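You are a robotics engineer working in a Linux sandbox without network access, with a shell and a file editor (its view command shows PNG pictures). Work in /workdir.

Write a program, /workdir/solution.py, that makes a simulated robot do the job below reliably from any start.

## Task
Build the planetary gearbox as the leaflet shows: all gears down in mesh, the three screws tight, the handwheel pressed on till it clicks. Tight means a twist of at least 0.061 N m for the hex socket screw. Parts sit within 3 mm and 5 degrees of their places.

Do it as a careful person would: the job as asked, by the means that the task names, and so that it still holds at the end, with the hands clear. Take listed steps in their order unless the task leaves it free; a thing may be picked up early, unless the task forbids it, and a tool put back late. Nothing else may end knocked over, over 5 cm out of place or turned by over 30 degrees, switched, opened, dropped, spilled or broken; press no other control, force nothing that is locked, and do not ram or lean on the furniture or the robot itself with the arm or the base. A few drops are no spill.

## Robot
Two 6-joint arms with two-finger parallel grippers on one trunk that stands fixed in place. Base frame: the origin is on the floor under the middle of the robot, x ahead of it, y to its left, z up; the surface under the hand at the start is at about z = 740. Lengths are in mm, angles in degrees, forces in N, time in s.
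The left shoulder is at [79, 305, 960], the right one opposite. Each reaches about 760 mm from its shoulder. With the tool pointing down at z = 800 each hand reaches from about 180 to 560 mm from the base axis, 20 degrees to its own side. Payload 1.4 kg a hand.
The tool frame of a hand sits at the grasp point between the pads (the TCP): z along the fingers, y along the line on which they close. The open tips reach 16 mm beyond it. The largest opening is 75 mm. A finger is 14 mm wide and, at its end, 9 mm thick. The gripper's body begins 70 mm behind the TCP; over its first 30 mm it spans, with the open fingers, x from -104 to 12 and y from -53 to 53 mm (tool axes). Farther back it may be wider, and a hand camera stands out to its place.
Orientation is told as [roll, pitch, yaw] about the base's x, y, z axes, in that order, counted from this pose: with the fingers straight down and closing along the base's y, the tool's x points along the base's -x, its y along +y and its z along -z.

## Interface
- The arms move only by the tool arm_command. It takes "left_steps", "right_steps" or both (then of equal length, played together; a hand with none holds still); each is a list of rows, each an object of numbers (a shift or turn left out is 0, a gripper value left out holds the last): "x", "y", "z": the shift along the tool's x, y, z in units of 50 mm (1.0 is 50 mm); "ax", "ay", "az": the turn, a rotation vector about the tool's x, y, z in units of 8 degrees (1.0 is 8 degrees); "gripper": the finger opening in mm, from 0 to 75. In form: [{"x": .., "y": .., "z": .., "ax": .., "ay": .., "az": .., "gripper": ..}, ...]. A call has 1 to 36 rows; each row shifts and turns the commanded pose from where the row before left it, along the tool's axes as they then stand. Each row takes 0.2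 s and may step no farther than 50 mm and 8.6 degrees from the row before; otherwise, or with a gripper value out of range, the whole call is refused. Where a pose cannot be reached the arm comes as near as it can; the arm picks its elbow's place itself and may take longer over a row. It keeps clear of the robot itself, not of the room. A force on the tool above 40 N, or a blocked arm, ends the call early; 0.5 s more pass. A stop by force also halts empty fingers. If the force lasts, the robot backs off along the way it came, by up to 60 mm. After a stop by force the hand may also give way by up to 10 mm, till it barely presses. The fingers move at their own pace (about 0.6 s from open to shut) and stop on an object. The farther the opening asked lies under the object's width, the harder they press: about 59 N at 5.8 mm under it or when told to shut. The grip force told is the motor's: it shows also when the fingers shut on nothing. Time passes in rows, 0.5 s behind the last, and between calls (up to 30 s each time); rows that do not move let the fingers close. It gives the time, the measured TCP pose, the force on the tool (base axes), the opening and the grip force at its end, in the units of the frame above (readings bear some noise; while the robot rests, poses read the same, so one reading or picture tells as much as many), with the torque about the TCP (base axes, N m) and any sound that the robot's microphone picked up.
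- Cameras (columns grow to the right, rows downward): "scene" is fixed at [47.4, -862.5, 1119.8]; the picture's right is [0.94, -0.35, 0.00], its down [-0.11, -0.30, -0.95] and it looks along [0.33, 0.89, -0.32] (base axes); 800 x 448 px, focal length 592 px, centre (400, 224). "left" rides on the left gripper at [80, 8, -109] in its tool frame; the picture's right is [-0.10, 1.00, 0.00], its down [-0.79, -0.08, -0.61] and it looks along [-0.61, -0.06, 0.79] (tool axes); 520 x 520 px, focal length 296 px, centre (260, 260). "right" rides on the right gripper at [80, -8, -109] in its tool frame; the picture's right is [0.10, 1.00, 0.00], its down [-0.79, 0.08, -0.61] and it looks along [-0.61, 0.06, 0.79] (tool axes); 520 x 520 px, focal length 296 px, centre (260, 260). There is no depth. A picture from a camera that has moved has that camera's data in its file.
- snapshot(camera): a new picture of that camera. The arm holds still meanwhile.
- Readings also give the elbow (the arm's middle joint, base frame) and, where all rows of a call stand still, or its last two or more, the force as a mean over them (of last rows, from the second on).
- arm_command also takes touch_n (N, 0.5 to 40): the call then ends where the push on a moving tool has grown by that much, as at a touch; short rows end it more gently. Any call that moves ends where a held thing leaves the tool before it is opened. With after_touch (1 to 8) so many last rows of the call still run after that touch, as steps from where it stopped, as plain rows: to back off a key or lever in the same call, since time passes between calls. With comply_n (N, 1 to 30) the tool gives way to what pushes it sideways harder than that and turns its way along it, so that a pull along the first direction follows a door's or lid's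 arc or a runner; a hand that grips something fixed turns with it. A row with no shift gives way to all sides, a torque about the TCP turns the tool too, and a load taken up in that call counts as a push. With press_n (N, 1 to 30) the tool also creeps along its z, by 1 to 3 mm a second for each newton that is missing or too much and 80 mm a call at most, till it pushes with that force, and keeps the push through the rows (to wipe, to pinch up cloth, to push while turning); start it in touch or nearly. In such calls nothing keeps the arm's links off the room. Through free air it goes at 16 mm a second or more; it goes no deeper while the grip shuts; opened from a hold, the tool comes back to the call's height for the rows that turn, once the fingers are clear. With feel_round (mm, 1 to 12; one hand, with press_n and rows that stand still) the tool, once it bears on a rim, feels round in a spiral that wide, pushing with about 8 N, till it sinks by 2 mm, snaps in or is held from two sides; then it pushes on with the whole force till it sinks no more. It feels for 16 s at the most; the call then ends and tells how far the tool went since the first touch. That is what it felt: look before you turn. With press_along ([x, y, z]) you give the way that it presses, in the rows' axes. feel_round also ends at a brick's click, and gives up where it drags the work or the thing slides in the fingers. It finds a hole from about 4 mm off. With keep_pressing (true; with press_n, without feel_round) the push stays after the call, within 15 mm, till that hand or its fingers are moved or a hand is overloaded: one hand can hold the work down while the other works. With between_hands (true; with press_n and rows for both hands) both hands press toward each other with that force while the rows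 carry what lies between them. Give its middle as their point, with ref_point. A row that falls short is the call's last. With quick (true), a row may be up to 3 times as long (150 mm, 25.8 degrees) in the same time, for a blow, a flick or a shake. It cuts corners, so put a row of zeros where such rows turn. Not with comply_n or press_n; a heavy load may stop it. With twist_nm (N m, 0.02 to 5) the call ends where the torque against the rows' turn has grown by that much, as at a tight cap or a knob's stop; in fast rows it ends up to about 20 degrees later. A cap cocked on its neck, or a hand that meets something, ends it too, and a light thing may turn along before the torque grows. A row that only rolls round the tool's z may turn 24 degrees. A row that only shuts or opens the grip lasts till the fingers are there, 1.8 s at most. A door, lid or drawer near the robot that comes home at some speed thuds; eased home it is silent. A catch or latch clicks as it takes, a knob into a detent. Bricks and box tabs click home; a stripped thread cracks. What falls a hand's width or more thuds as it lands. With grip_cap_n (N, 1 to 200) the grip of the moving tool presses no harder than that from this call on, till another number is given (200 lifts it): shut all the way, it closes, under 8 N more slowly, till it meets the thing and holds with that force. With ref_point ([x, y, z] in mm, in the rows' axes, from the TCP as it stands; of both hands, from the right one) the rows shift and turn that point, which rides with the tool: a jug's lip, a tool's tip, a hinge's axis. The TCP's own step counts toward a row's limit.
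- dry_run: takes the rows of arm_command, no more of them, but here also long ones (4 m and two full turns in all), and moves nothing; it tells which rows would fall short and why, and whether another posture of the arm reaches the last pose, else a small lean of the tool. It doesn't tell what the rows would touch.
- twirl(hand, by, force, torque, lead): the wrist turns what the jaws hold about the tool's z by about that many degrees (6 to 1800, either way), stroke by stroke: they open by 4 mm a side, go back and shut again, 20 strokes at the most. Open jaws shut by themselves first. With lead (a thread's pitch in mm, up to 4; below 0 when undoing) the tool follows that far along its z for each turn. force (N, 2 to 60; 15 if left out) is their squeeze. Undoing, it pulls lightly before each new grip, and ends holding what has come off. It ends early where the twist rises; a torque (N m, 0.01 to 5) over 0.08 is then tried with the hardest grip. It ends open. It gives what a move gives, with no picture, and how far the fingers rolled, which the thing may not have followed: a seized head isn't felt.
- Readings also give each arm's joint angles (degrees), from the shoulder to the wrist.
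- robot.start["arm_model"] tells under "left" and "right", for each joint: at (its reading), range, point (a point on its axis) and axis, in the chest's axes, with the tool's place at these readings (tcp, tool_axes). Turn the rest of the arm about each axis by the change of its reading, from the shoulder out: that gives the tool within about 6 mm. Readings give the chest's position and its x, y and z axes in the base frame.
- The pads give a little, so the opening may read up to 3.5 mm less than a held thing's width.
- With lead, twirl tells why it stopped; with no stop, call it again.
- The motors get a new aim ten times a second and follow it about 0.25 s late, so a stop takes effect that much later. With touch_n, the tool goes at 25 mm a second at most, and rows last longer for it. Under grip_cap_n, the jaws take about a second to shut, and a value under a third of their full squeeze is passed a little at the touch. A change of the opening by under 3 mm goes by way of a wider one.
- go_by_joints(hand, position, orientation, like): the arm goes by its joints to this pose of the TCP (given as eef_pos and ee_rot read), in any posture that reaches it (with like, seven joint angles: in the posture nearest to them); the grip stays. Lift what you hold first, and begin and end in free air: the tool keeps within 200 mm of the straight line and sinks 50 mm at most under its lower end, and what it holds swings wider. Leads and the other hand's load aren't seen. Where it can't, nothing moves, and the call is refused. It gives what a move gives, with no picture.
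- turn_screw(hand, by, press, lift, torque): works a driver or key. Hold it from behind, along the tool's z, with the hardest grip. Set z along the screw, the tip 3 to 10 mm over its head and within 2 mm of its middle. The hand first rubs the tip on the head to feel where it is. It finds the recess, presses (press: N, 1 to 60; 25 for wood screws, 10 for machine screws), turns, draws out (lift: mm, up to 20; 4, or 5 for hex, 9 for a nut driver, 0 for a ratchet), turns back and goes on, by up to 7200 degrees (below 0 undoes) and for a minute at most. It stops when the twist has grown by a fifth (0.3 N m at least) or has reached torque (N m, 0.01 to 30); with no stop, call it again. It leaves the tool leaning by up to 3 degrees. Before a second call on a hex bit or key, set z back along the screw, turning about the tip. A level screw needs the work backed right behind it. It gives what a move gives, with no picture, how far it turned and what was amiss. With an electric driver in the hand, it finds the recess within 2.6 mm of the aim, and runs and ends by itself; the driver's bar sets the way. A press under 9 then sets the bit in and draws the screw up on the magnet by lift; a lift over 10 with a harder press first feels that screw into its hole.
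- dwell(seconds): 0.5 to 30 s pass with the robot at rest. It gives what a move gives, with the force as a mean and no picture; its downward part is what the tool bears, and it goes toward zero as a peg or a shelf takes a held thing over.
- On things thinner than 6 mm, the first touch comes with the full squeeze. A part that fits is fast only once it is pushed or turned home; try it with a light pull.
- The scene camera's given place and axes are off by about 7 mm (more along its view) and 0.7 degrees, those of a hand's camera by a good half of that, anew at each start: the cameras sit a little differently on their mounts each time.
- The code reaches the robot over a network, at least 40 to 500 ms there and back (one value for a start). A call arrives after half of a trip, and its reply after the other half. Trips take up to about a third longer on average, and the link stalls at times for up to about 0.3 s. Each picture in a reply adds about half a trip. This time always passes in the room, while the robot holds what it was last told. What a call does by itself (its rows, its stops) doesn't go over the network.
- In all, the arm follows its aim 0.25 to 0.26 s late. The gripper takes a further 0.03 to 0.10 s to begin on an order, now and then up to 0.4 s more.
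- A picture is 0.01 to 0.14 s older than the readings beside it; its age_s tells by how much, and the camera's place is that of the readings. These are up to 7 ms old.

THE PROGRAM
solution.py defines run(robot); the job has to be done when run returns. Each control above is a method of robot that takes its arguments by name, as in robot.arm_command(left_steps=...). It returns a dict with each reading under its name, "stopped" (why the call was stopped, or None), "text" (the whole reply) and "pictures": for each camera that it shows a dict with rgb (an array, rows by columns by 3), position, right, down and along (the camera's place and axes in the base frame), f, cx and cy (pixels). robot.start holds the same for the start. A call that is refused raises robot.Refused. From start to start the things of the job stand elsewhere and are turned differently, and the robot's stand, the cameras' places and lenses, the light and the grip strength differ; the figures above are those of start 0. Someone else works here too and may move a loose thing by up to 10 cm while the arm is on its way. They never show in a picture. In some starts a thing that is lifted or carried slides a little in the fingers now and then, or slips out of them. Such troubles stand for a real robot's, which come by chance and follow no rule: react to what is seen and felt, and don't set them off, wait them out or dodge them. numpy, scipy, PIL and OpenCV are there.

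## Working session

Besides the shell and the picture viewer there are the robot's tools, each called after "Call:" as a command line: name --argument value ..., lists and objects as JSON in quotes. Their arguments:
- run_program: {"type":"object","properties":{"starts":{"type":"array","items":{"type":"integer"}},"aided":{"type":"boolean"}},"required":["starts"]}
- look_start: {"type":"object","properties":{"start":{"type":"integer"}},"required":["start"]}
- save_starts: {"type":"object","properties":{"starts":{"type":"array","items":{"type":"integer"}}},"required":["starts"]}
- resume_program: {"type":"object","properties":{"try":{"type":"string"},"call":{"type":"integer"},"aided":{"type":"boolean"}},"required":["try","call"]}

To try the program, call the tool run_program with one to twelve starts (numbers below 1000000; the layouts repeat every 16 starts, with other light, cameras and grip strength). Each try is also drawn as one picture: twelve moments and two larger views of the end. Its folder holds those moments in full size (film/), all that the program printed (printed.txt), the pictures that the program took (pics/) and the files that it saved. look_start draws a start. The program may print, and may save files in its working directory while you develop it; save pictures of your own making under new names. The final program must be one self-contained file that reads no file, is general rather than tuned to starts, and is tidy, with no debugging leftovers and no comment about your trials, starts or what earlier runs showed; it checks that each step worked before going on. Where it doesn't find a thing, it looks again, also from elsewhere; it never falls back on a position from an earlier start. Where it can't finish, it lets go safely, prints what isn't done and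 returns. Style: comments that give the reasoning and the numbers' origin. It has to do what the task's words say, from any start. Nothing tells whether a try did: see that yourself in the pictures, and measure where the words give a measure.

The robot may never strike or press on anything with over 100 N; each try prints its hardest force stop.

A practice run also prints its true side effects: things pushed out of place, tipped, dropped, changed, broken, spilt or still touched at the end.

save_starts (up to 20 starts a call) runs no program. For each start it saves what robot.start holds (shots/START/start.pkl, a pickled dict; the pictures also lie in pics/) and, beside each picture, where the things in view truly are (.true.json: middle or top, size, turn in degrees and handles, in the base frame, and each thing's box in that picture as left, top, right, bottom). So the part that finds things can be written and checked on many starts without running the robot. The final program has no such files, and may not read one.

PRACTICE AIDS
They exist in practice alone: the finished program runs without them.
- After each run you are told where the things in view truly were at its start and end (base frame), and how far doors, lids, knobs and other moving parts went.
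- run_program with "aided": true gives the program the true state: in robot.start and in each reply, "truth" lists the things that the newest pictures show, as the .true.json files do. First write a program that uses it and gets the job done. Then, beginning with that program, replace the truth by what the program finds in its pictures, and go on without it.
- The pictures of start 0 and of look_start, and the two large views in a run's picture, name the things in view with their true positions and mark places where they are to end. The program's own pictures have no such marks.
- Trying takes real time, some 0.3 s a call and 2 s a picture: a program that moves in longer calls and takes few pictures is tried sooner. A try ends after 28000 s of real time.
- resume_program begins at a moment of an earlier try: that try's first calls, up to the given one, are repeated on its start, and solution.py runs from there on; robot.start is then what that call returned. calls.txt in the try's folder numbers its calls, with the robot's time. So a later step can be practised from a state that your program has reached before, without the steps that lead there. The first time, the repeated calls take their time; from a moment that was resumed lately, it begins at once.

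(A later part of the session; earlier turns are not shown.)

```bash
cd /workdir; cat src/40_hand.py; cat src/60_job.py
```

```text
# ---------------------------------------------------------------- the arms
# Friction makes each joint stop short of its command (degrees, measured from the readings).
TRAIL_DOWN = np.array([0.35, 0.65, 0.35, -0.35, 0.0, 0.0])       # on a straight way down
TRAIL_UP = np.array([0.0, -0.8, -0.85, 0.6, 0.0, 0.0])
FRICTION = np.array([0.35, 0.72, 0.6, 0.47, 0.4, 0.4])           # half the difference between the two
SAG = np.array([0.0, -0.07, -0.25, 0.12, 0.0, 0.0])              # their mean
SWING_BACK = 1.0                # the first joint comes from this far aside, so that it always trails the same way
SWING_PLAY = 0.17               # its gear's play to either side, which the readings do not show
PUSH = 4.0                      # N; enough to seat a part, and to keep the loose base from sliding
STIFFNESS = np.array([40.0, 40.0, 40.0, 10.0, 10.0, 10.0])      # N m per radian, from pressing on the bench
# The robot keeps the corners of the gripper's body and of its camera ahead of these x (found by dry runs).
BODY_CORNERS = np.array([[x, y, z] for x in (12, -104) for y in (-53, 53) for z in (-70, -100)] + [[96, 0, -122]], float)
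BODY_LIMITS = np.array([174.0] * 8 + [112.0])
STAND_FRONT, STAND_TOP = 172.0, 879.0       # lower down, the stand reaches farther out toward the camera


class Hand:
    """One arm. Poses given to and by it are true ones: the readings, corrected by the calibration."""

    def __init__(self, robot, name):
        self.robot, self.name = robot, name
        self.side = 1 if name == "right" else -1
        self.offsets, self.mount = np.zeros(6), camera_mount(self.side)
        self.fingers, self.sightings = None, []
        self.gains = np.ones(3, np.float32)     # they take out its camera's colour cast
        self.thing = self.hold = None       # the part that it holds, and the tool's pose in that part's frame
        self.first_hold = None              # that pose as the first picture showed it
        self.q, self.play, self.heard = None, 0.0, ""
        self.read(robot.start)
        self.aim = self.q.copy()            # the commanded joint angles
        self.trail = TRAIL_DOWN             # how far they lay beyond the readings after the last way down
        self.touching = False

    def read(self, reply):
        self.reply = reply
        axes = Rotation.from_euler("xyz", reply[self.name + "_ee_rot"], degrees=True).as_matrix() @ DOWN
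        q = inverse(Pose(reply[self.name + "_eef_pos"], axes), self.side)
        if q is None:
            q = np.delete(reply[self.name + "_joint angles"], 2)
        if self.q is not None:
            self.play = np.clip(q[0] - self.q[0], -SWING_PLAY, SWING_PLAY)
        q[0] -= self.play
        self.q = q
        self.opening = reply[self.name + "_opening"]
        self.force = np.array(reply[self.name + "_force"])
        self.heard += str(reply.get("heard") or "")
        note("  heard", reply["heard"]) if reply.get("heard") else 0
        return reply

    def true_pose(self, q):
        return forward(q + self.offsets, self.side)

    @property
    def pose(self):
        return self.true_pose(self.q)

    @property
    def part(self):
        """The pose of the held part."""
        return self.pose @ self.hold.inverse()

    def load(self, tool):
        """Solids that cover the held part, if any, with the tool at this pose."""
        return [] if self.thing is None else self.thing.kind.solids(tool @ self.hold.inverse(), 1)

    def holds(self):
        """Whether the part is still there; the pads give by up to 3.5 mm."""
        return self.opening > GRIPS[self.thing.kind].width - 4.5

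    def joints(self, pose):
        """The readings at which the tool truly has this pose, or None."""
        q = inverse(pose, self.side)
        return None if q is None else q - self.offsets

    def spare(self, pose, push=0.0):
        """How far a pose is from being out of reach: degrees of a joint, or half the mm to the robot's stand.

        The robot judges the commanded pose, which lies well beyond the true one while the hand pushes down.
        """
        q = self.joints(pose)
        if q is None:
            return -90.0
        pushing = push and pose.p[0] < 330
        corners = forward(q + TRAIL_DOWN + self.thrust(q, push) if pushing else q, self.side).at(BODY_CORNERS)
        gaps = [*(corners[:, 0] - BODY_LIMITS), max(corners[-1, 0] - STAND_FRONT, corners[-1, 2] - STAND_TOP)]
        return min(leeway(q), float(min(gaps)) / 2)

    def outward(self, place):
        """The yaw at which the camera lies between this place and the arm's first axis."""
        return heading(place - shoulder(self.side))

    def look(self):
        return View(self, self.robot.snapshot(camera=self.name)["pictures"][self.name])

    def send(self, aims, grip=None, **options):
        """Command these joint angles one row each, in as many calls as it takes."""
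        for first in range(0, len(aims), 36):
            rows, before, last = [], self.aim, forward(self.aim, self.side)
            for aim in aims[first:first + 36]:
                pose = forward(aim, self.side)
                shift, turned = last.R.T @ (pose.p - last.p) / 50, turn_vector(last.R.T @ pose.R) / 8
                rows.append(dict(zip(("x", "y", "z", "ax", "ay", "az"), map(float, [*shift, *turned]))))
                if grip is not None:
                    rows[-1]["gripper"] = float(grip)
                last, self.aim = pose, np.array(aim)
            try:
                reply = self.read(self.robot.arm_command(**{self.name + "_steps": rows}, **options))
            except self.robot.Refused as refusal:
                self.aim = before
                raise Trouble(f"the robot refused a move ({refusal})") from refusal
            if reply["stopped"] or "short" in reply["text"]:
                self.aim = self.q.copy()        # the robot has set its commanded pose to the measured one
                note("  cut", reply["stopped"], [line[:200] for line in reply["text"].split("\n") if "short" in line]) if not (reply["stopped"] and "twist_nm" in options) else 0
                if reply["stopped"] and "twist_nm" not in options:
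                    raise Trouble(reply["stopped"])
                break
        return reply

    def jump(self, aim):
        """Command joint angles outright; rows only add to the last command, so their errors pile up."""
        pose = forward(aim, self.side)
        angles = Rotation.from_matrix(pose.R @ DOWN).as_euler("xyz", degrees=True)
        try:
            self.read(self.robot.go_by_joints(hand=self.name, position=pose.p.tolist(), orientation=angles.tolist(),
                                              like=np.insert(aim, 2, 0).tolist()))
            self.aim = np.array(aim)
        except self.robot.Refused:
            note("jump refused", aim)
            self.send(self.rows_to(self.aim, aim, 15.0))

    def rows_to(self, start, goal, step):
        """Joint angles on the way from one set to another, at most step mm and 8 degrees apart."""
        a, b = forward(start, self.side), forward(goal, self.side)
        way = [forward(start + (goal - start) * share, self.side) for share in np.linspace(0, 1, 9)]
        length = 8 * max(np.linalg.norm(u.p - v.p) for u, v in zip(way, way[1:]))
        angle = 8 * max(np.linalg.norm(turn_vector(u.R.T @ v.R)) for u, v in zip(way, way[1:]))
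        count = int(np.ceil(max(length / step, angle / 8, 1)))
        aims = []
        for share in np.arange(1, count + 1) / count:
            q = start + (goal - start) * share
            pose = forward(q, self.side)
            # Joint space never leaves the reach; short ways are made straight, long ones level.
            straight = a.p + (b.p - a.p) * share
            place = straight if flat(b.p - a.p) < 60 else np.append(pose.p[:2], straight[2])
            better = inverse(Pose(place, pose.R), self.side)
            aims.append(better if leeway(better) > 0 else q)
        return aims

    def go(self, *poses, step=30.0, grip=None, rest=1):
        """Move through these poses; friction leaves the tool up to about 8 mm short."""
        aims = [self.aim]
        for pose in poses:
            goal = self.joints(pose)
            if leeway(goal) < -2:
                raise Trouble("a place is out of reach")
            aims += self.rows_to(aims[-1], np.clip(goal, LOWEST, HIGHEST), step)
        return self.send(aims[1:] + [aims[-1]] * rest, grip)

    def set_grip(self, opening, **options):
        return self.send([self.aim], opening, **options)

    def toward(self, q, place):
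        """Joint angles like q, but with the TCP at this place; the last two joints and the pitch are kept."""
        ways = np.array([[0, 0, 0, 0, 0, 0], [1, 0, 0, 0, 0, 0], [0, 1, 0, -1, 0, 0], [0, 0, 1, -1, 0, 0]], float)
        for _ in range(5):
            places = self.true_pose(q + 0.01 * ways).p
            slopes = (places[1:] - places[0]).T * 100
            q = q + np.clip(np.linalg.lstsq(slopes, place - places[0], rcond=0.02)[0], -15, 15) @ ways[1:]
        return q

    def lifted(self, q, height):
        return self.toward(q, self.true_pose(q).p + UP * height)

    def descend(self, goal, beyond=0.0, height=32.0):
        """Come straight down to a pose, and go on beyond it unless something is in the way.

        The joints stick and slip in short moves. Only on a long, steady way down do they trail by the
        same amount each time, so each correction is made by going up and coming down again.
        """
        wanted = self.joints(goal)
        if leeway(wanted) < 0:
            raise Trouble("a place is out of reach")
        if self.touching or self.pose.p[2] < goal.p[2] + 5:
            self.rise(goal.p[2] + height / 2 - self.pose.p[2])
        aim = self.lifted(wanted, height) - [SWING_BACK, 0, 0, 0, 0, 0]
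        for joint in (4, 5):
            error = wanted[joint] - self.q[joint]
            aim[joint] = wanted[joint] + np.sign(error) * FRICTION[joint] if abs(error) > 0.4 else self.q[joint]
        self.jump(aim)
        # What the wrist's last joints still lack is made up for by the others.
        wanted[4:] = self.q[4:]
        wanted = self.toward(wanted, goal.p)
        heights = np.linspace(height, -beyond, 1 + int(np.ceil((height + beyond) / 3.5)))[1:]
        aims = [self.lifted(wanted, z) + self.trail for z in heights]
        self.send(aims + aims[-1:])
        self.touching = beyond > 0
        if not self.touching and self.pose.p[2] < goal.p[2] + 4:
            self.trail = self.trail + 0.6 * (self.aim - self.q - self.trail) * [1, 1, 1, 1, 0, 0]
            self.trail = TRAIL_DOWN + np.clip(self.trail - TRAIL_DOWN, -0.6, 0.6)

    def thrust(self, q, force):
        """How far the command must lie beyond these joint angles to push straight down with this force."""
        levers = (self.true_pose(q).p[2] - self.true_pose(q + 0.01 * np.eye(6)).p[:, 2]) / np.radians(0.01) / 1000
        return np.degrees(force * levers / STIFFNESS)

    def press(self, depth, force):
        """Go on straight down by this depth from where the tool stands, and push there."""
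        wanted = self.lifted(self.q, -depth)
        aims = self.rows_to(self.aim, wanted + self.trail + self.thrust(wanted, force), 4.0)
        self.touching = True
        return self.send(aims + aims[-1:])

    def follow(self, poses, push, **options):
        """Move through close poses with each joint's friction made up for, and push down meanwhile."""
        aims, last = [self.aim], self.q
        for pose in poses:
            q = self.joints(pose)
            if q is None:
                raise Trouble("a place is out of reach")
            lead = FRICTION * np.clip((q - last) / 0.15, -1, 1)
            aims += self.rows_to(aims[-1], q + SAG + lead + self.thrust(q, push), 20.0)
            last = q
        self.touching = True
        return self.send(aims[1:], **options)

    def swivel(self, centre, angles, push, **options):
        """Turn the tool about the upright through a point, by each of these angles from where it stands."""
        hold = Pose(centre).inverse() @ self.pose
        return self.follow([Pose(centre, rz(angle)) @ hold for angle in angles], push, **options)

    def rise(self, height, step=10.0, grip=None):
        """Go straight up from where the tool stands."""
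        level = self.q + TRAIL_UP + [self.play, 0, 0, 0, 0, 0]
        aims = self.rows_to(self.aim, level, 15.0)
        self.touching = False
        return self.send(aims + self.rows_to(level, self.lifted(level, max(height, 1)), step), grip)

    @property
    def twist(self):
        """The torque (N m) with which the work resists a clockwise turn; the wrist's friction is in it."""
        return float(self.reply[self.name + "_moment"][2])

    def ease(self):
        """Take the push off, without moving."""
        aim = self.q + 0.5 * self.trail
        return self.send(self.rows_to(self.aim, aim, 10.0))

# ---------------------------------------------------------------- the bench

class Thing:
    """A part and where it is: on the bench, or once it is built in, in the base's frame."""

    def __init__(self, kind, pose):
        self.kind, self.pose = kind, pose
        self.askew = False          # it does not lie flat, so it cannot be built in as it is taken
        self.turned = 0.0           # degrees that a screw has been driven in
        self.tight = False


# Wide pictures are taken from these places of the right hand (x, y, yaw); the left hand's are mirrored.
LOOKOUTS = ((250, -130, 25), (390, -90, 25), (440, -250, 0), (400, -400, -15), (250, -380, -10))
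OTHER_LOOKOUTS = ((280, -230, 0), (310, -70, 50), (430, -150, -30), (470, -300, 45), (410, -430, 35), (300, -450, 15))


class Survey:
    """Calibrates the arms, and keeps track of where everything is."""

    def __init__(self, robot):
        self.robot = robot
        self.hands = [Hand(robot, "right"), Hand(robot, "left")]
        self.start_views = {hand: View(hand, robot.start["pictures"][hand.name]) for hand in self.hands}
        self.views = []                 # the wide pictures in which parts are looked for
        self.base = self.board = self.bench = self.area = None
        self.loose, self.built, self.failed_picks = [], [], []

    def placed(self, kind):
        return [thing for thing in self.built if thing.kind is kind]

    def room(self, without=None):
        room = Room(self.bench.backdrop, self.base, self.board)
        for thing in self.loose:
            if thing is not without:
                room.add_part(thing.kind, thing.pose)
        for thing in self.built:
            if thing is not without:
                room.add_part(thing.kind, self.base @ thing.pose)
        return room

    def handle(self):
        """A solid that covers the key's handle."""
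        return self.board.at(list(product((-39, 39), (-13, 13), (HANDLE_BOTTOM - 3, HANDLE_TOP + 3))))

    def dark_solids(self, thing):
        """Solids that cover what stands near a screw and could pass for a piece of it."""
        board = list(product(np.add(BOARD_SIDES[:2], (-2, 2)), np.add(BOARD_SIDES[2:], (-2, 2)), (0, BOARD_TOP)))
        solids = [self.handle(), self.board.at(board), self.board.at(np.vstack([circle(13, 0), circle(13, HOLDER_TOP)])),
                  self.base.at(np.vstack([circle(DISC_RADIUS + 2, 0), circle(DISC_RADIUS + 2, DISC_TOP)]))]
        near = [other for other in self.loose if other is not thing and flat(other.pose.p - thing.pose.p) < 100]
        return solids + [solid for other in near if other.kind is not KEEPER for solid in other.kind.solids(other.pose, 1.5)]

    @staticmethod
    def parking(hand):
        return Pose([270, -380 * hand.side, 950], tool_axes(0))

    def park(self, hand):
        here = hand.pose
        if here.p[2] < 900:
            hand.go(within_reach(hand, Pose([*here.p[:2], 925], here.R)))
        hand.go(self.parking(hand), step=45, rest=0)

    def first_look(self, hand):
        """Wide pictures from the bench's near edge, where nothing tall stands; they also show the fingers."""
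        views = [self.start_views[hand]]
        for x, y, yaw in ((265, 380, -10), (265, 260, 0), (275, 140, 15)):
            hand.go(Pose([x, -y * hand.side, 935], tool_axes(yaw * hand.side)), step=45, rest=2)
            views.append(hand.look())
        hand.gains = wood_gains(views)
        hand.fingers = views[0], finger_edges(views)
        calibrate([hand], Pose([0, 0, TABLE]))
        self.views += views
        return views

    def wide_look(self, hand, lookouts, height=945):
        """Pictures of the bench from above, with shut fingers, which hide less."""
        views = []
        for x, y, yaw in lookouts:
            pose = within_reach(hand, Pose([x, y * hand.side, height], tool_axes(yaw * hand.side, 3)))
            hand.go(pose, step=45, grip=0, rest=2)
            views.append(hand.look())
        self.views += views
        return views

    def sight_base(self, view, near=None):
        """Add a view of the bare base to its hand's calibration, if it shows well."""
        view.update()
        place, score = spot_base(view, near, 260 if near is None else 120)
        base = fit_base(view, Pose(place), doubt=10, tilt_doubt=3, find_yaw=True) if score > 0.45 else None
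        if base is None or base.posts_seen < 2 or base.rim_points < 45:
            return False
        view.hand.sightings.append((view.q, view.camera.inverse() @ base))
        self.base = calibrate([hand for hand in self.hands if hand.sightings], self.base or
                              Pose([*base.p[:2], TABLE], rz(base.yaw)))
        return True

    def study_base(self, hand):
        """Look at the base from several sides and heights, which tells the arm's joint offsets apart."""
        for swing, ahead, height, lean in ((0, 20, 170, 0), (-50, 40, 130, 0), (-85, 30, 90, 0), (0, 45, 90, 0),
                                           (50, 40, 130, 0), (85, 30, 90, 0), (0, -20, 150, 20)):
            pose = vantage(hand, self.base.p, swing, ahead, height, lean)
            if pose is not None:
                hand.go(pose, grip=75, rest=2)
                self.views.append(hand.look())
                self.sight_base(self.views[-1], self.base.p)
                note("base", hand.name, swing, pose.p, len(hand.sightings), hand.offsets, self.base.p, self.base.yaw)

    def survey(self):
        """The readings are off by degrees, so both arms are first calibrated against the base and the parts."""
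        self.park(self.hands[1])
        for hand in self.hands:
            any(self.sight_base(view) for view in self.first_look(hand)[::-1])
            if self.base is None and hand is self.hands[-1]:
                any(self.sight_base(view) for view in self.wide_look(hand, OTHER_LOOKOUTS))
            self.park(hand)
        if self.base is None:
            any(self.sight_base(view) for view in self.wide_look(self.hands[0], OTHER_LOOKOUTS))
        if self.base is None:
            raise Trouble("the base was not found")
        for hand in self.hands:
            self.study_base(hand)
            self.wide_look(hand, LOOKOUTS)
            self.park(hand)
        for view in self.views:
            view.update()
        keep("survey", dict(state=freeze(self), views=[frozen_view(v) for v in self.views]))
        self.refine()
        self.bench = Bench(self.views)

    def refine(self):
        """Parts that show from several places carry the calibration over to the rest of the bench."""
        marks = []
        for kind in (SUN, PLANET, RING, KEEPER, SCREW, HANDWHEEL):
            for best in self.seen(kind, TABLE, 30)[:kind.count]:
                marks.append([(pose.view, pose.at([0, 0, kind.middle])) for pose in best.group if pose.share > 0.8])
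        self.base = calibrate(self.hands, self.base, [mark for mark in marks if len(mark) > 1])
        for view in self.views:
            view.update()

    def seen(self, kind, z, within):
        return agree([pose for view in self.views for pose in sightings(view, kind, z)], within)

    def take_stock(self):
        """Find the board and the loose parts in the wide pictures."""
        bearings = self.seen(BEARING, TABLE + BOARD_TOP, 12)
        self.board = self.find_board(bearings[:3]) or self.board
        if self.board is None:
            raise Trouble("the board with the key was not found")
        self.loose = []
        for kind in sorted(PARTS, key=lambda kind: -kind.radius):
            found = [Thing(kind, pose) for pose in self.seen(kind, TABLE, 10 + kind.radius / 4)
                     if self.plausible(kind, pose)]
            if kind is BEARING:
                found += [Thing(kind, pose) for pose in bearings if self.room().on_board(pose.p)]
            if kind is SCREW:
                found = [self.judged(thing) for thing in found[:12]]
            kept = []
            for thing in sorted(found, key=self.credit, reverse=True):
                if all(flat(thing.pose.p - other.pose.p) > 12 for other in kept):
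                    kept.append(thing)
            self.loose += kept[:kind.count - len(self.placed(kind))]
        if self.area is None:           # where the parts lay at first, the bench is known to be free for them
            self.area = cv2.convexHull(np.float32([thing.pose.p[:2] for thing in self.loose] + [self.base.p[:2]]))
        [note("stock", thing.kind.name, thing.pose.p, thing.pose.weight, thing.pose.yaw) for thing in self.loose]

    def judged(self, thing):
        """What a supposed screw turns out to be; one that many views showed counts for more."""
        kind, pose = judge_screw(self.views, thing.pose, self.dark_solids(thing))
        pose.weight *= min(0.5 + thing.pose.weight / 4, 1)
        return Thing(kind, pose)

    def failures_at(self, thing):
        """How often nothing could be taken from a thing's place; it may only look like a part."""
        return sum(flat(place - thing.pose.p) < 12 for place in self.failed_picks)

    def credit(self, thing):
        """How much speaks for a supposed part. Nobody moves one more than 10 cm from where the parts lay."""
        astray = self.area is not None and self.inside(thing.pose.p) < -120
        return thing.pose.weight * 0.4 ** (self.failures_at(thing) + 3 * astray)

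    def inside(self, place):
        """How far a place lies inside the area that the parts took up at first."""
        return cv2.pointPolygonTest(self.area, (float(place[0]), float(place[1])), True)

    def plausible(self, kind, pose):
        """Pegs, holes and posts look like screws, but no part lies inside another thing."""
        return self.room().gaps(pose.at([[0, 0, 1.0]]))[0] > 0 and (kind.radius > 12 or len(pose.group) > 1)

    def find_board(self, bearings):
        """The board's pose, from the key's red handle and then from the board's own dark edges and pegs."""
        handles = self.seen(HANDLE, TABLE + HANDLE_BOTTOM, 25)
        if not handles or not (bearings or self.board):
            return None
        handle = handles[0]
        toward = self.board.at([0, 100, 0]) if self.board else np.median([pose.p for pose in bearings], 0)
        guess = Pose([*handle.p[:2], TABLE], rz(handle.yaw + (0 if handle.inverse().at(toward)[1] > 0 else 180)))
        corners = guess.at(np.column_stack([box(*BOARD_SIDES), np.zeros(4)]))
        views = [view for view in self.views if view.shows(corners).sum() > 2]
        fits = []
        for view in sorted(views, key=lambda view: flat(view.camera.p - guess.p))[:4]:
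            image, mask = view.tinted(dark), view.free_of([HANDLE.hull(handle)]).astype(np.float32)
            pose = BOARD.match(view, image, mask, guess, 20, 2.0, np.arange(-8, 8.1, 2))
            fits.append(BOARD.match(view, image, mask, pose, 3, 1.0, [-1, 0, 1]))
        fits = [pose for pose in fits if pose.score > 0.4]
        note("board", guess.p, guess.yaw, [(f.p, f.yaw, f.score) for f in fits])
        if not fits:
            return self.board or guess
        return Pose(np.median([pose.p for pose in fits], 0),
                    guess.R @ rz(np.median([wrap(pose.yaw - guess.yaw) for pose in fits])))

    def see_base(self, view, doubt=4.0, guess=None):
        """Correct the base's pose from a view; False if it is not there."""
        hidden, keepers, near = view.hand.load(view.tool), self.placed(KEEPER), guess or self.base
        covers = [thing.kind.hull(near @ thing.pose, 1.5) for thing in self.placed(RING) + keepers]
        base = fit_base(view, near, hidden + covers, doubt, posts=not keepers, find_yaw=guess is not None)
        note(" base", None if base is None else (base.p - self.base.p, wrap(base.yaw - self.base.yaw), base.R[:2, 2] * 57.3, base.rim_points, base.posts_seen))
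        if base is None or abs(base.p[2] - TABLE) > 8:
            return False
        yaw = base.yaw
        for keeper in keepers:          # it hides the posts, and tells the base's turn in their stead
            pose = KEEPER.fit(view, base @ keeper.pose, 2, hidden, any_yaw=False)
            if pose.score < 0.6 or abs(wrap(pose.yaw - base.yaw, 120)) > 3:
                pose = KEEPER.fit(view, base @ keeper.pose, 2, hidden)
            note(" keeper", (base.inverse() @ pose).p, wrap(pose.yaw - base.yaw, 120), pose.score, pose.share)
            if pose.score < 0.45:
                return False
            yaw = pose.yaw
        # The base looks the same every 120 degrees; it is taken to have turned the least.
        self.base = base @ Pose([0, 0, 0], rz(self.base.yaw + wrap(yaw - self.base.yaw, 120) - base.yaw))
        return True

    def find_base(self, views):
        """Look for the base in these views, also where it may have been pushed to."""
        spots = [(*spot_base(view, self.base.p, 130, laden=True), view) for view in views]
        for place, score, view in sorted(spots, key=lambda spot: -spot[1])[:4]:
            note(" spot", place - self.base.p, score)
            if score > 0.35 and self.see_base(view, 12, Pose(place, self.base.R)):
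                return True
        return False

    def look_again(self, closer):
        """Forget where the loose things were, and find them anew."""
        self.views = []
        for hand in self.hands:
            self.wide_look(hand, LOOKOUTS)
            self.wide_look(hand, OTHER_LOOKOUTS, 920 if closer else 945)
            self.park(hand)
        keep(f"look{int(self.hands[1].reply['time_s'])}", dict(state=freeze(self), views=[frozen_view(v) for v in self.views], built=[(t.kind.name, t.pose.p, t.pose.R) for t in self.built]))
        self.find_base(self.views)
        self.take_stock()
```

```bash
cd /workdir; cat src/20_view.py; cat dev/t75.py
```

```text
# ---------------------------------------------------------------- pictures

def camera_mount(side):
    """The hand camera in the tool frame as the description gives it (axes: right, down, along)."""
    axes = np.array([[0.0975 * side, 0.9952, 0.0], [-0.787, 0.077 * side, -0.612], [-0.6092, 0.0597 * side, 0.7908]])
    return Pose([80.0, -8.0 * side, -109.0], Rotation.from_matrix(axes.T).as_matrix())


# A finger's outline as its camera sees it: x, distance from the pad's face, z (measured in pictures).
FINGER_OUTLINE = np.array([[-20.61, 0.15, -1.23], [-4.64, 0.0, 15.72], [5.51, 0.09, 16.0],
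                           [6.07, 2.66, 16.86], [6.18, 7.56, -10.99], [6.49, 10.21, -18.13]])
FINGER_ROOT = np.array([[7.0, 25.0, -53.0], [7.0, 0.0, -66.0], [-100.0, 0.0, -66.0], [-62.0, 0.0, -38.0]])
BODY_EDGE = np.array([[9.0, -66.0, -54.0], [9.0, 66.0, -54.0], [25.0, 50.0, -125.0], [25.0, -50.0, -125.0]])


def blur(image, sigma):
    return cv2.GaussianBlur(image, (0, 0), sigma)


def ramp(value, low, high):
    """0 at low, 1 at high, straight in between."""
    return np.clip((value - low) / (high - low), 0, 1)


def sample(image, pixels):
    return map_coordinates(image, [pixels[..., 1], pixels[..., 0]], order=1, mode="constant", cval=np.nan)


def edge_search(image, pixels, normals, reach):
    """The steepest rise in brightness along each normal: where it is, and how steep."""
    steps = np.arange(-reach - 1, reach + 1.01, 0.5)
    profile = sample(image, pixels[:, None] + normals[:, None] * steps[:, None])
    rise = profile[:, 2:] - profile[:, :-2]
    outside = np.isnan(rise).any(1)
    rise, steps = np.nan_to_num(rise), steps[1:-1]
    best = np.clip(np.argmax(rise, 1), 1, len(steps) - 2)
    a, b, c = (rise[np.arange(len(best)), best + k] for k in (-1, 0, 1))
    offset = steps[best] + 0.5 * np.clip(0.5 * (a - c) / np.minimum(a - 2 * b + c, -1e-6), -1, 1)
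    return pixels + normals * offset[:, None], np.where(outside, 0, b)


def peak(scores):
    """Column, row (with fractions) and height of the highest score."""
    row, column = np.unravel_index(np.argmax(scores[1:-1, 1:-1]), scores[1:-1, 1:-1].shape)
    row, column = row + 1, column + 1

    def vertex(a, b, c):
        return float(np.clip(0.5 * (a - c) / min(a - 2 * b + c, -1e-9), -1, 1))
    return (column + vertex(*scores[row, column - 1:column + 2]),
            row + vertex(*scores[row - 1:row + 2, column]), float(scores[row, column]))


class View:
    """A hand camera's picture. Its pose comes from the joint readings and the hand's calibration."""

    def __init__(self, hand, picture):
        self.hand = hand
        self.raw = picture["rgb"]
        self.focal = picture["f"]
        self.centre = np.array([picture["cx"], picture["cy"]]) - 0.5        # pixel centres count from 0
        axes = Rotation.from_matrix(np.array([picture[key] for key in ("right", "down", "along")]).T)
        told = Pose(picture["position"], axes.as_matrix())
        q = inverse(told @ camera_mount(hand.side).inverse(), hand.side)       # it has more digits than the readings
        self.q = hand.q if q is None else q - [hand.play, 0, 0, 0, 0, 0]
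        self.opening = hand.opening
        self.sighted = {}
        self.update()

    @property
    def rgb(self):
        return self.raw * self.hand.gains

    @lru_cache(maxsize=24)
    def tinted(self, tint):
        return tint(self.rgb).astype(np.float32)

    def update(self):
        """Take over the hand's present calibration."""
        self.tool = self.hand.true_pose(self.q)
        self.camera = self.tool @ self.hand.mount
        self.free = np.ones(self.raw.shape[:2], np.uint8)
        self.blank(self.free, self.tool.at(BODY_EDGE))
        for sign in (1, -1):
            finger = (np.vstack([FINGER_OUTLINE, FINGER_ROOT]) + [0, self.opening / 2, 0]) * [1, sign, 1]
            self.blank(self.free, self.tool.at(finger[:6]))
            self.blank(self.free, self.tool.at(finger[[0, 4, 5, 6, 7, 8, 9]]))
        self.free = cv2.erode(self.free, np.ones((5, 5), np.uint8))

    def project(self, points, camera=None):
        camera = camera or self.camera
        local = (np.asarray(points, float) - camera.p) @ camera.R
        return local[..., :2] / np.maximum(local[..., 2:], 1.0) * self.focal + self.centre

    def locate(self, pixels, z):
        """Where the rays through these pixels meet the level plane at height z."""
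        offsets = (np.asarray(pixels, float) - self.centre) / self.focal
        rays = np.concatenate([offsets, np.ones_like(offsets[..., :1])], -1) @ self.camera.R.T
        return self.camera.p + rays * ((z - self.camera.p[2]) / np.minimum(rays[..., 2:], -1e-3))

    def scale(self, point):
        """Pixels per mm at a point."""
        return self.focal / max((point - self.camera.p) @ self.camera.R[:, 2], 1.0)

    def grazes(self, point):
        """Whether the camera looks at a place so flatly (under 22 degrees) that it cannot tell how far away it is."""
        return self.camera.p[2] - point[2] < 0.4 * flat(point - self.camera.p)

    def blank(self, mask, points):
        """Clear the mask behind the convex hull of the points."""
        pixels = np.clip(self.project(points), -4000, 4000)
        cv2.fillConvexPoly(mask, cv2.convexHull(np.rint(pixels).astype(np.int32)), 0)

    def free_of(self, solids):
        """The part of the picture that neither the gripper nor one of these convex solids hides."""
        mask = self.free.copy()
        for points in solids:
            self.blank(mask, points)
        return mask

    def shows(self, points, mask=None):
        mask = self.free if mask is None else mask
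        return np.nan_to_num(sample(mask.astype(np.float32), self.project(np.atleast_2d(points)))) > 0.99

    def from_above(self, image, pose, half, step):
        """The picture as it falls on the x-y plane of a pose; columns go along x, rows along y."""
        ticks = np.arange(-round(half / step), round(half / step) + 1) * step
        x, y = np.meshgrid(ticks, ticks)
        pixels = self.project(pose.at(np.dstack([x, y, 0 * x]))).astype(np.float32)
        return cv2.remap(image, pixels[..., 0], pixels[..., 1], cv2.INTER_LINEAR)

    def find_pattern(self, image, pose, pattern, reach, step):
        """Best place, within reach of a pose and in its plane, for a pattern sampled at this step."""
        patch = self.from_above(image, pose, len(pattern) // 2 * step + reach, step)
        scores = cv2.matchTemplate(patch, pattern, cv2.TM_CCOEFF_NORMED)
        column, row, score = peak(np.nan_to_num(scores))
        middle = (len(scores) - 1) / 2
        return pose.at([(column - middle) * step, (row - middle) * step, 0]), score


def ring_pattern(levels, half, step, soft=0.5):
    """Concentric rings: levels is a list of (outer radius, brightness), from the inside out."""
    ticks = np.arange(-round(half / step), round(half / step) + 1) * step
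    radius = np.hypot(*np.meshgrid(ticks, ticks))
    pattern = np.full(radius.shape, float(levels[0][1]))
    for (edge, inner), (_, outer) in zip(levels, levels[1:]):
        pattern += (outer - inner) * ramp(radius, edge - soft / 2, edge + soft / 2)
    return pattern.astype(np.float32)


# ---------------------------------------------------------------- the base
# Measured in pictures: a disc of 132 x 10 mm with a bevelled edge, three hollow posts 30 mm from
# its middle that end 28 mm above the bench. The base's own frame lies on the bench, x through a post.
DISC_RADIUS, DISC_TOP, POST_CIRCLE, POST_TOP = 66.0, 10.0, 30.0, 28.0
POST_ANGLES = (0.0, 120.0, 240.0)
DISC_RIMS = np.vstack([circle(65.9, 0, 120), circle(65.9, 9.2, 120), circle(65.1, DISC_TOP, 120)])
POST_PATTERN = ring_pattern([(2.1, 0.3), (3.4, 1), (99, 0)], 4.35, 0.15)


def outline(view, pose, points):
    """The points on the outline of a convex part, their pixels, and the outward normals there."""
    pixels = view.project(pose.at(points))
    order = cv2.convexHull(pixels.astype(np.float32), returnPoints=False)[:, 0]
    pixels = pixels[order]
    along = np.roll(pixels, -1, 0) - pixels
    along /= np.maximum(np.linalg.norm(along, axis=1, keepdims=True), 1e-9)
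    along += np.roll(along, 1, 0)
    normals = along[:, ::-1] * [1, -1] / np.maximum(np.linalg.norm(along, axis=1, keepdims=True), 1e-9)
    return points[order], pixels, normals * np.sign(np.sum(normals * (pixels - pixels.mean(0))))


def post_tops(view, base, mask):
    """The bright rings on top of the posts that show: (point on the base, pixel) each."""
    grey = view.rgb[..., :2].mean(2)
    found = []
    for angle in POST_ANGLES:
        top = polar(POST_CIRCLE, angle, POST_TOP - 0.6)         # the light catches their bevels
        if view.shows(base.at(top + circle(4.0, 0, 8)), mask).all():
            place, score = view.find_pattern(grey, base @ Pose(top), POST_PATTERN, 2.1, 0.15)
            if score > 0.45:
                found.append((top, view.project(place)))
    return found


def base_yaw(view, base, mask):
    """The turn of the base at which bright rings lie where its posts should begin and end."""
    step, angles, along = 0.5, np.arange(0, 360.0, 0.5), 0
    for z, levels in ((POST_TOP, [(2.1, 0.3), (3.4, 1), (99, 0)]), (DISC_TOP, [(4, 0.5), (6, 1), (99, 0)])):
        patch = view.from_above(view.rgb[..., :2].mean(2), base @ Pose([0, 0, z]), 43, step)
        scores = cv2.matchTemplate(patch, ring_pattern(levels, levels[1][0] + 1.5, step), cv2.TM_CCOEFF_NORMED)
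        rings = polar(POST_CIRCLE, angles, z)
        scores = sample(cv2.dilate(scores, np.ones((5, 5))), rings[:, :2] / step + (len(scores) - 1) / 2)
        along = along + scores * view.shows(base.at(rings), mask)
    return angles[np.argmax(blur(np.tile(along.reshape(3, -1).sum(0), 3)[None], 3)[0, 240:480])]


def fit_base(view, base, hidden=(), doubt=4.0, tilt_doubt=0.3, posts=True, find_yaw=False):
    """The base's pose in this view, from its grey rim against the wood and from its posts.

    doubt is how far off (mm) the given pose may be. None when the picture does not bear it out.
    """
    mask = cv2.erode(view.free_of(hidden), np.ones((5, 5), np.uint8))
    reds = blur(view.rgb[..., 0] - 0.8 * view.rgb[..., 2], 0.6)         # wood stays redder even in shadow
    warmth = blur(view.rgb[..., 0] - view.rgb[..., 2], 1.2)
    reaches = [2, 2]
    while reaches[0] < doubt * view.scale(base.p):
        reaches.insert(0, reaches[0] * 1.6)
    guess, tops = base, []
    for count, reach in enumerate(reaches):
        points, pixels, normals = outline(view, base, DISC_RIMS)
        edges, rise = edge_search(warmth if reach > 4 else reds, pixels, normals, reach)
        # Only an edge with the base's grey inside and wood outside is its rim.
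        cool, warm = (np.nan_to_num(sample(warmth, edges + k * normals)) for k in (-3, 3))
        good = view.shows(base.at(points), mask) & (rise > 0) & (warm > cool + 0.23 * np.abs(warm) + 3)
        if good.sum() < 20:
            return None
        good &= rise > 0.3 * np.median(rise[good])
        if posts and count == len(reaches) - 1:
            if find_yaw:
                return fit_base(view, base @ Pose([0, 0, 0], rz(base_yaw(view, base, mask))), hidden, 2, tilt_doubt)
            tops = post_tops(view, base, mask)

        def misfit(x):
            pose = base.moved(x[:3], x[3:])
            rim = np.sum((view.project(pose.at(points[good])) - edges[good]) * normals[good], 1)
            marks = [2 * (view.project(pose.at(top)) - pixel) for top, pixel in tops]
            expected = [*pose.R[:2, 2] * 57.3 / tilt_doubt, (pose.p[2] - guess.p[2]) / doubt,
                        x[5] / (5 if tops else 0.01)]
            return np.concatenate([rim, *marks, np.array(expected) * reach / 4])

        def loss(squares):
            """Stray edges count little; what is expected of the pose always counts in full."""
            grown = 1 + np.where(np.arange(len(squares)) < len(squares) - 4, squares, 0)
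            return np.array([np.where(grown > 1, np.log(grown), squares), 1 / grown, (grown > 1) * -1 / grown ** 2])
        fit = least_squares(misfit, np.zeros(6), loss=loss, f_scale=reach / 5)
        base = base.moved(fit.x[:3], fit.x[3:])
    close = np.abs(fit.fun[:good.sum()]) < 0.6
    if close.sum() < 20 or np.average(close, weights=rise[good]) < 0.55:        # edges in shadow are faint and stray
        return None
    base.rim_points, base.posts_seen = int(close.sum()), len(tops)
    return base


def spot_base(view, near=None, reach=260, laden=False):
    """Middle of the grey disc in a view, and how well it stands out from the wood."""
    r, b = view.rgb[..., 0] + 8, view.rgb[..., 2] + 8
    inside = view.tinted(wood) == 0 if laden else (b > 0.82 * r) & (r < 1.1 * np.percentile(r, 75))
    signs = np.where(inside, 1.0, -1.0).astype(np.float32) * view.free
    if near is None:
        near = view.locate(view.centre - [0, 90], TABLE)
    plane, step = Pose([near[0], near[1], TABLE + DISC_TOP]), 3.0
    pattern = ring_pattern([(60, 1), (71, 0), (86, -1.5), (999, 0)], 87, step)
    scores = cv2.matchTemplate(view.from_above(signs, plane, 87 + reach, step), pattern, cv2.TM_CCORR)
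    column, row, score = peak(scores / np.abs(pattern).sum())
    middle = (len(scores) - 1) / 2
    return plane.at([(column - middle) * step, (row - middle) * step, -DISC_TOP]), score


# ------------------------------------------------------------- calibration

def finger_points(opening):
    """Points along both fingers' outlines in the tool frame, and the outline's direction at each."""
    points, directions = [], []
    for sign in (1, -1):
        corners = (FINGER_OUTLINE + [0, opening / 2, 0]) * [1, sign, 1]
        for start, end, count in zip(corners, corners[1:], (10, 6, 2, 10, 6)):
            shares = np.linspace(0.2, 0.8, count) if count > 2 else np.array([0.4, 0.6])
            points.append(start + shares[:, None] * (end - start))
            directions.append(np.tile(sign * (end - start), (count, 1)))
    return np.vstack(points), np.vstack(directions)


def finger_edges(views):
    """Where the open fingers' outlines lie in these views of one hand: points, pixels and normals.

    The fingers keep their place in the picture while the bench goes by, so the median picture shows
    them dark on an even ground.
    """
    view = views[0]
    image = blur(np.median([v.rgb[..., 0] for v in views], 0).astype(np.float32), 0.7)
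    points, directions = finger_points(np.mean([v.opening for v in views]))
    mount = camera_mount(view.hand.side)
    along = view.project(points + 0.01 * directions, mount) - view.project(points, mount)
    normals = along[:, ::-1] * [1, -1] / np.linalg.norm(along, axis=1, keepdims=True)
    coarse = blur(np.log(image + 10), 2)
    ticks = np.arange(-14, 14.1, 2)                 # the mounts differ by up to about 10 mm
    shifts = np.stack(np.meshgrid(ticks, ticks, ticks), -1).reshape(-1, 3)
    pixels = view.project(points - shifts[:, None], mount)
    contrast = np.mean(sample(coarse, pixels + 2.5 * normals) - sample(coarse, pixels - 2.5 * normals), 1)
    shift = shifts[np.nanargmax(contrast)]
    for reach in (5, 3, 2):
        edges, rise = edge_search(image, view.project(points - shift, mount), normals, reach)
        good = rise > 0.3 * np.median(rise)
        shift = least_squares(lambda x: np.sum((view.project(points - x, mount) - edges) * normals, 1)[good],
                              shift, loss="soft_l1", f_scale=0.3).x
    return points[good], edges[good], normals[good]


def calibrate(hands, base, marks=()):
    """Fit each arm's joint offsets and camera mount, and the base's place, to all that was seen.

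    marks holds, for each part that several views show, a list of (view, point on the part).
    The expected spreads: joint readings 1.5 degrees, mounts 4 mm and 0.3 degrees (from the
    description); play in the joints leaves 1 mm and 0.2 degrees in each sighting.
    """
    spread = np.tile([1.5] * 6 + [4.0] * 3 + [0.3] * 3, len(hands))
    shown = [(k, view, point) for k, mark in enumerate(marks) for view, point in mark]
    member = np.array([k for k, _, _ in shown], int)
    rays = np.array([view.camera.inverse().at(point) for _, view, point in shown]).reshape(-1, 3)
    heights = np.array([point[2] for _, _, point in shown])
    angles = np.array([view.q for _, view, _ in shown]).reshape(-1, 6)
    sides = np.array([view.hand.side for _, view, _ in shown])
    doubts = 1.0 + (np.linalg.norm(rays, axis=1) / 300) ** 3

    def cameras(hand, q):
        tools = forward(q + hand.offsets, hand.side)
        return tools.p + tools.R @ hand.mount.p, tools.R @ hand.mount.R

    def unpack(x):
        for k, hand in enumerate(hands):
            own = x[3 + 12 * k:15 + 12 * k]
            hand.offsets, hand.mount = own[:6], camera_mount(hand.side).moved(own[6:9], own[9:])
        return base.moved([x[0], x[1], 0], [0, 0, x[2]])

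    def misfit(x):
        moved = unpack(x)
        errors, places = [x[:3] / 100, x[3:] / spread], np.zeros((len(shown), 2))
        for hand in hands:
            view, (points, edges, normals) = hand.fingers
            errors.append(np.sum((view.project(points, hand.mount) - edges) * normals, 1) / 0.5)
            if hand.sightings:
                eyes, axes = cameras(hand, np.array([q for q, _ in hand.sightings]))
                offsets = np.array([seen.p for _, seen in hand.sightings])
                R = moved.R.T @ axes @ np.array([seen.R for _, seen in hand.sightings])
                turned = np.column_stack([R[:, :2, 2] * 57.3, wrap(heading(R[:, :, 0].T), 120)])
                weights = np.minimum(1.0, 200 / np.linalg.norm(offsets, axis=1, keepdims=True))
                errors += [(eyes + np.einsum("nij,nj->ni", axes, offsets) - moved.p) * weights, turned / 0.2 * weights]
            own = sides == hand.side
            eyes, axes = cameras(hand, angles[own])
            along = np.einsum("nij,nj->ni", axes, rays[own])
            places[own] = (eyes + along * ((heights[own] - eyes[:, 2]) / along[:, 2])[:, None])[:, :2]
        for column in places.T:
            means = np.bincount(member, column / doubts ** 2) / np.bincount(member, 1 / doubts ** 2)
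            errors.append((column - means[member]) / doubts)
        return np.concatenate([error.ravel() for error in errors])
    fit = least_squares(misfit, np.zeros(3 + len(spread)), loss="soft_l1", f_scale=1.5, ftol=1e-5)
    return unpack(fit.x)
from t73 import *
HOLE=ring_pattern([(1.6,0.4),(2.8,0),(3.9,1),(99,0.5)],4.05,0.15)
ims=[];pts=[]
for run,held,v,part,hole,tries,seg,D in cases(['030','029_start132','029_start140']):
    if any('SLID' in m for m in seg): continue
    g=v.tinted(bright)
    p,score=v.find_pattern(g,hole,HOLE,2.7,0.15);o=hole.inverse().at(p)
    im=v.from_above(v.rgb,hole,8,0.125);im=top(u8(im));cv2.circle(im,(int(round(64-o[1]*8)),int(round(64-o[0]*8))),22,(0,255,0),1)
    cv2.putText(im,run[9:]+v.hand.name[0]+' %.2f'%score,(2,10),0,.4,(0,0,255),1)
    z0=[t[2] for t in tries if t[2]>33];dz=(z0[0]-34.5) if z0 else 0
    for t in tries: pts.append((t[0]-o[0]+dz*0.58,(t[1]-o[1])*v.hand.side,t[2]<33))
    ims.append(im)
show(ims,10)
im=np.full((384,384,3),255,np.uint8)
for r in (1,2,3): cv2.circle(im,(192,192),50*r,(200,200,200),1)
for x,y,ok in pts: cv2.circle(im,(int(192-y*50),int(192-x*50)),3,(255,0,0) if ok else (0,0,255),-1)
a=cv2.imread('/workdir/view/a.png');b=np.zeros((384,a.shape[1],3),np.uint8);b[:,:384]=im;cv2.imwrite('/workdir/view/a.png',np.vstack([a,b]))
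P=np.array(pts);print(P[P[:,2]>0].mean(0),P[P[:,2]>0].std(0))
```

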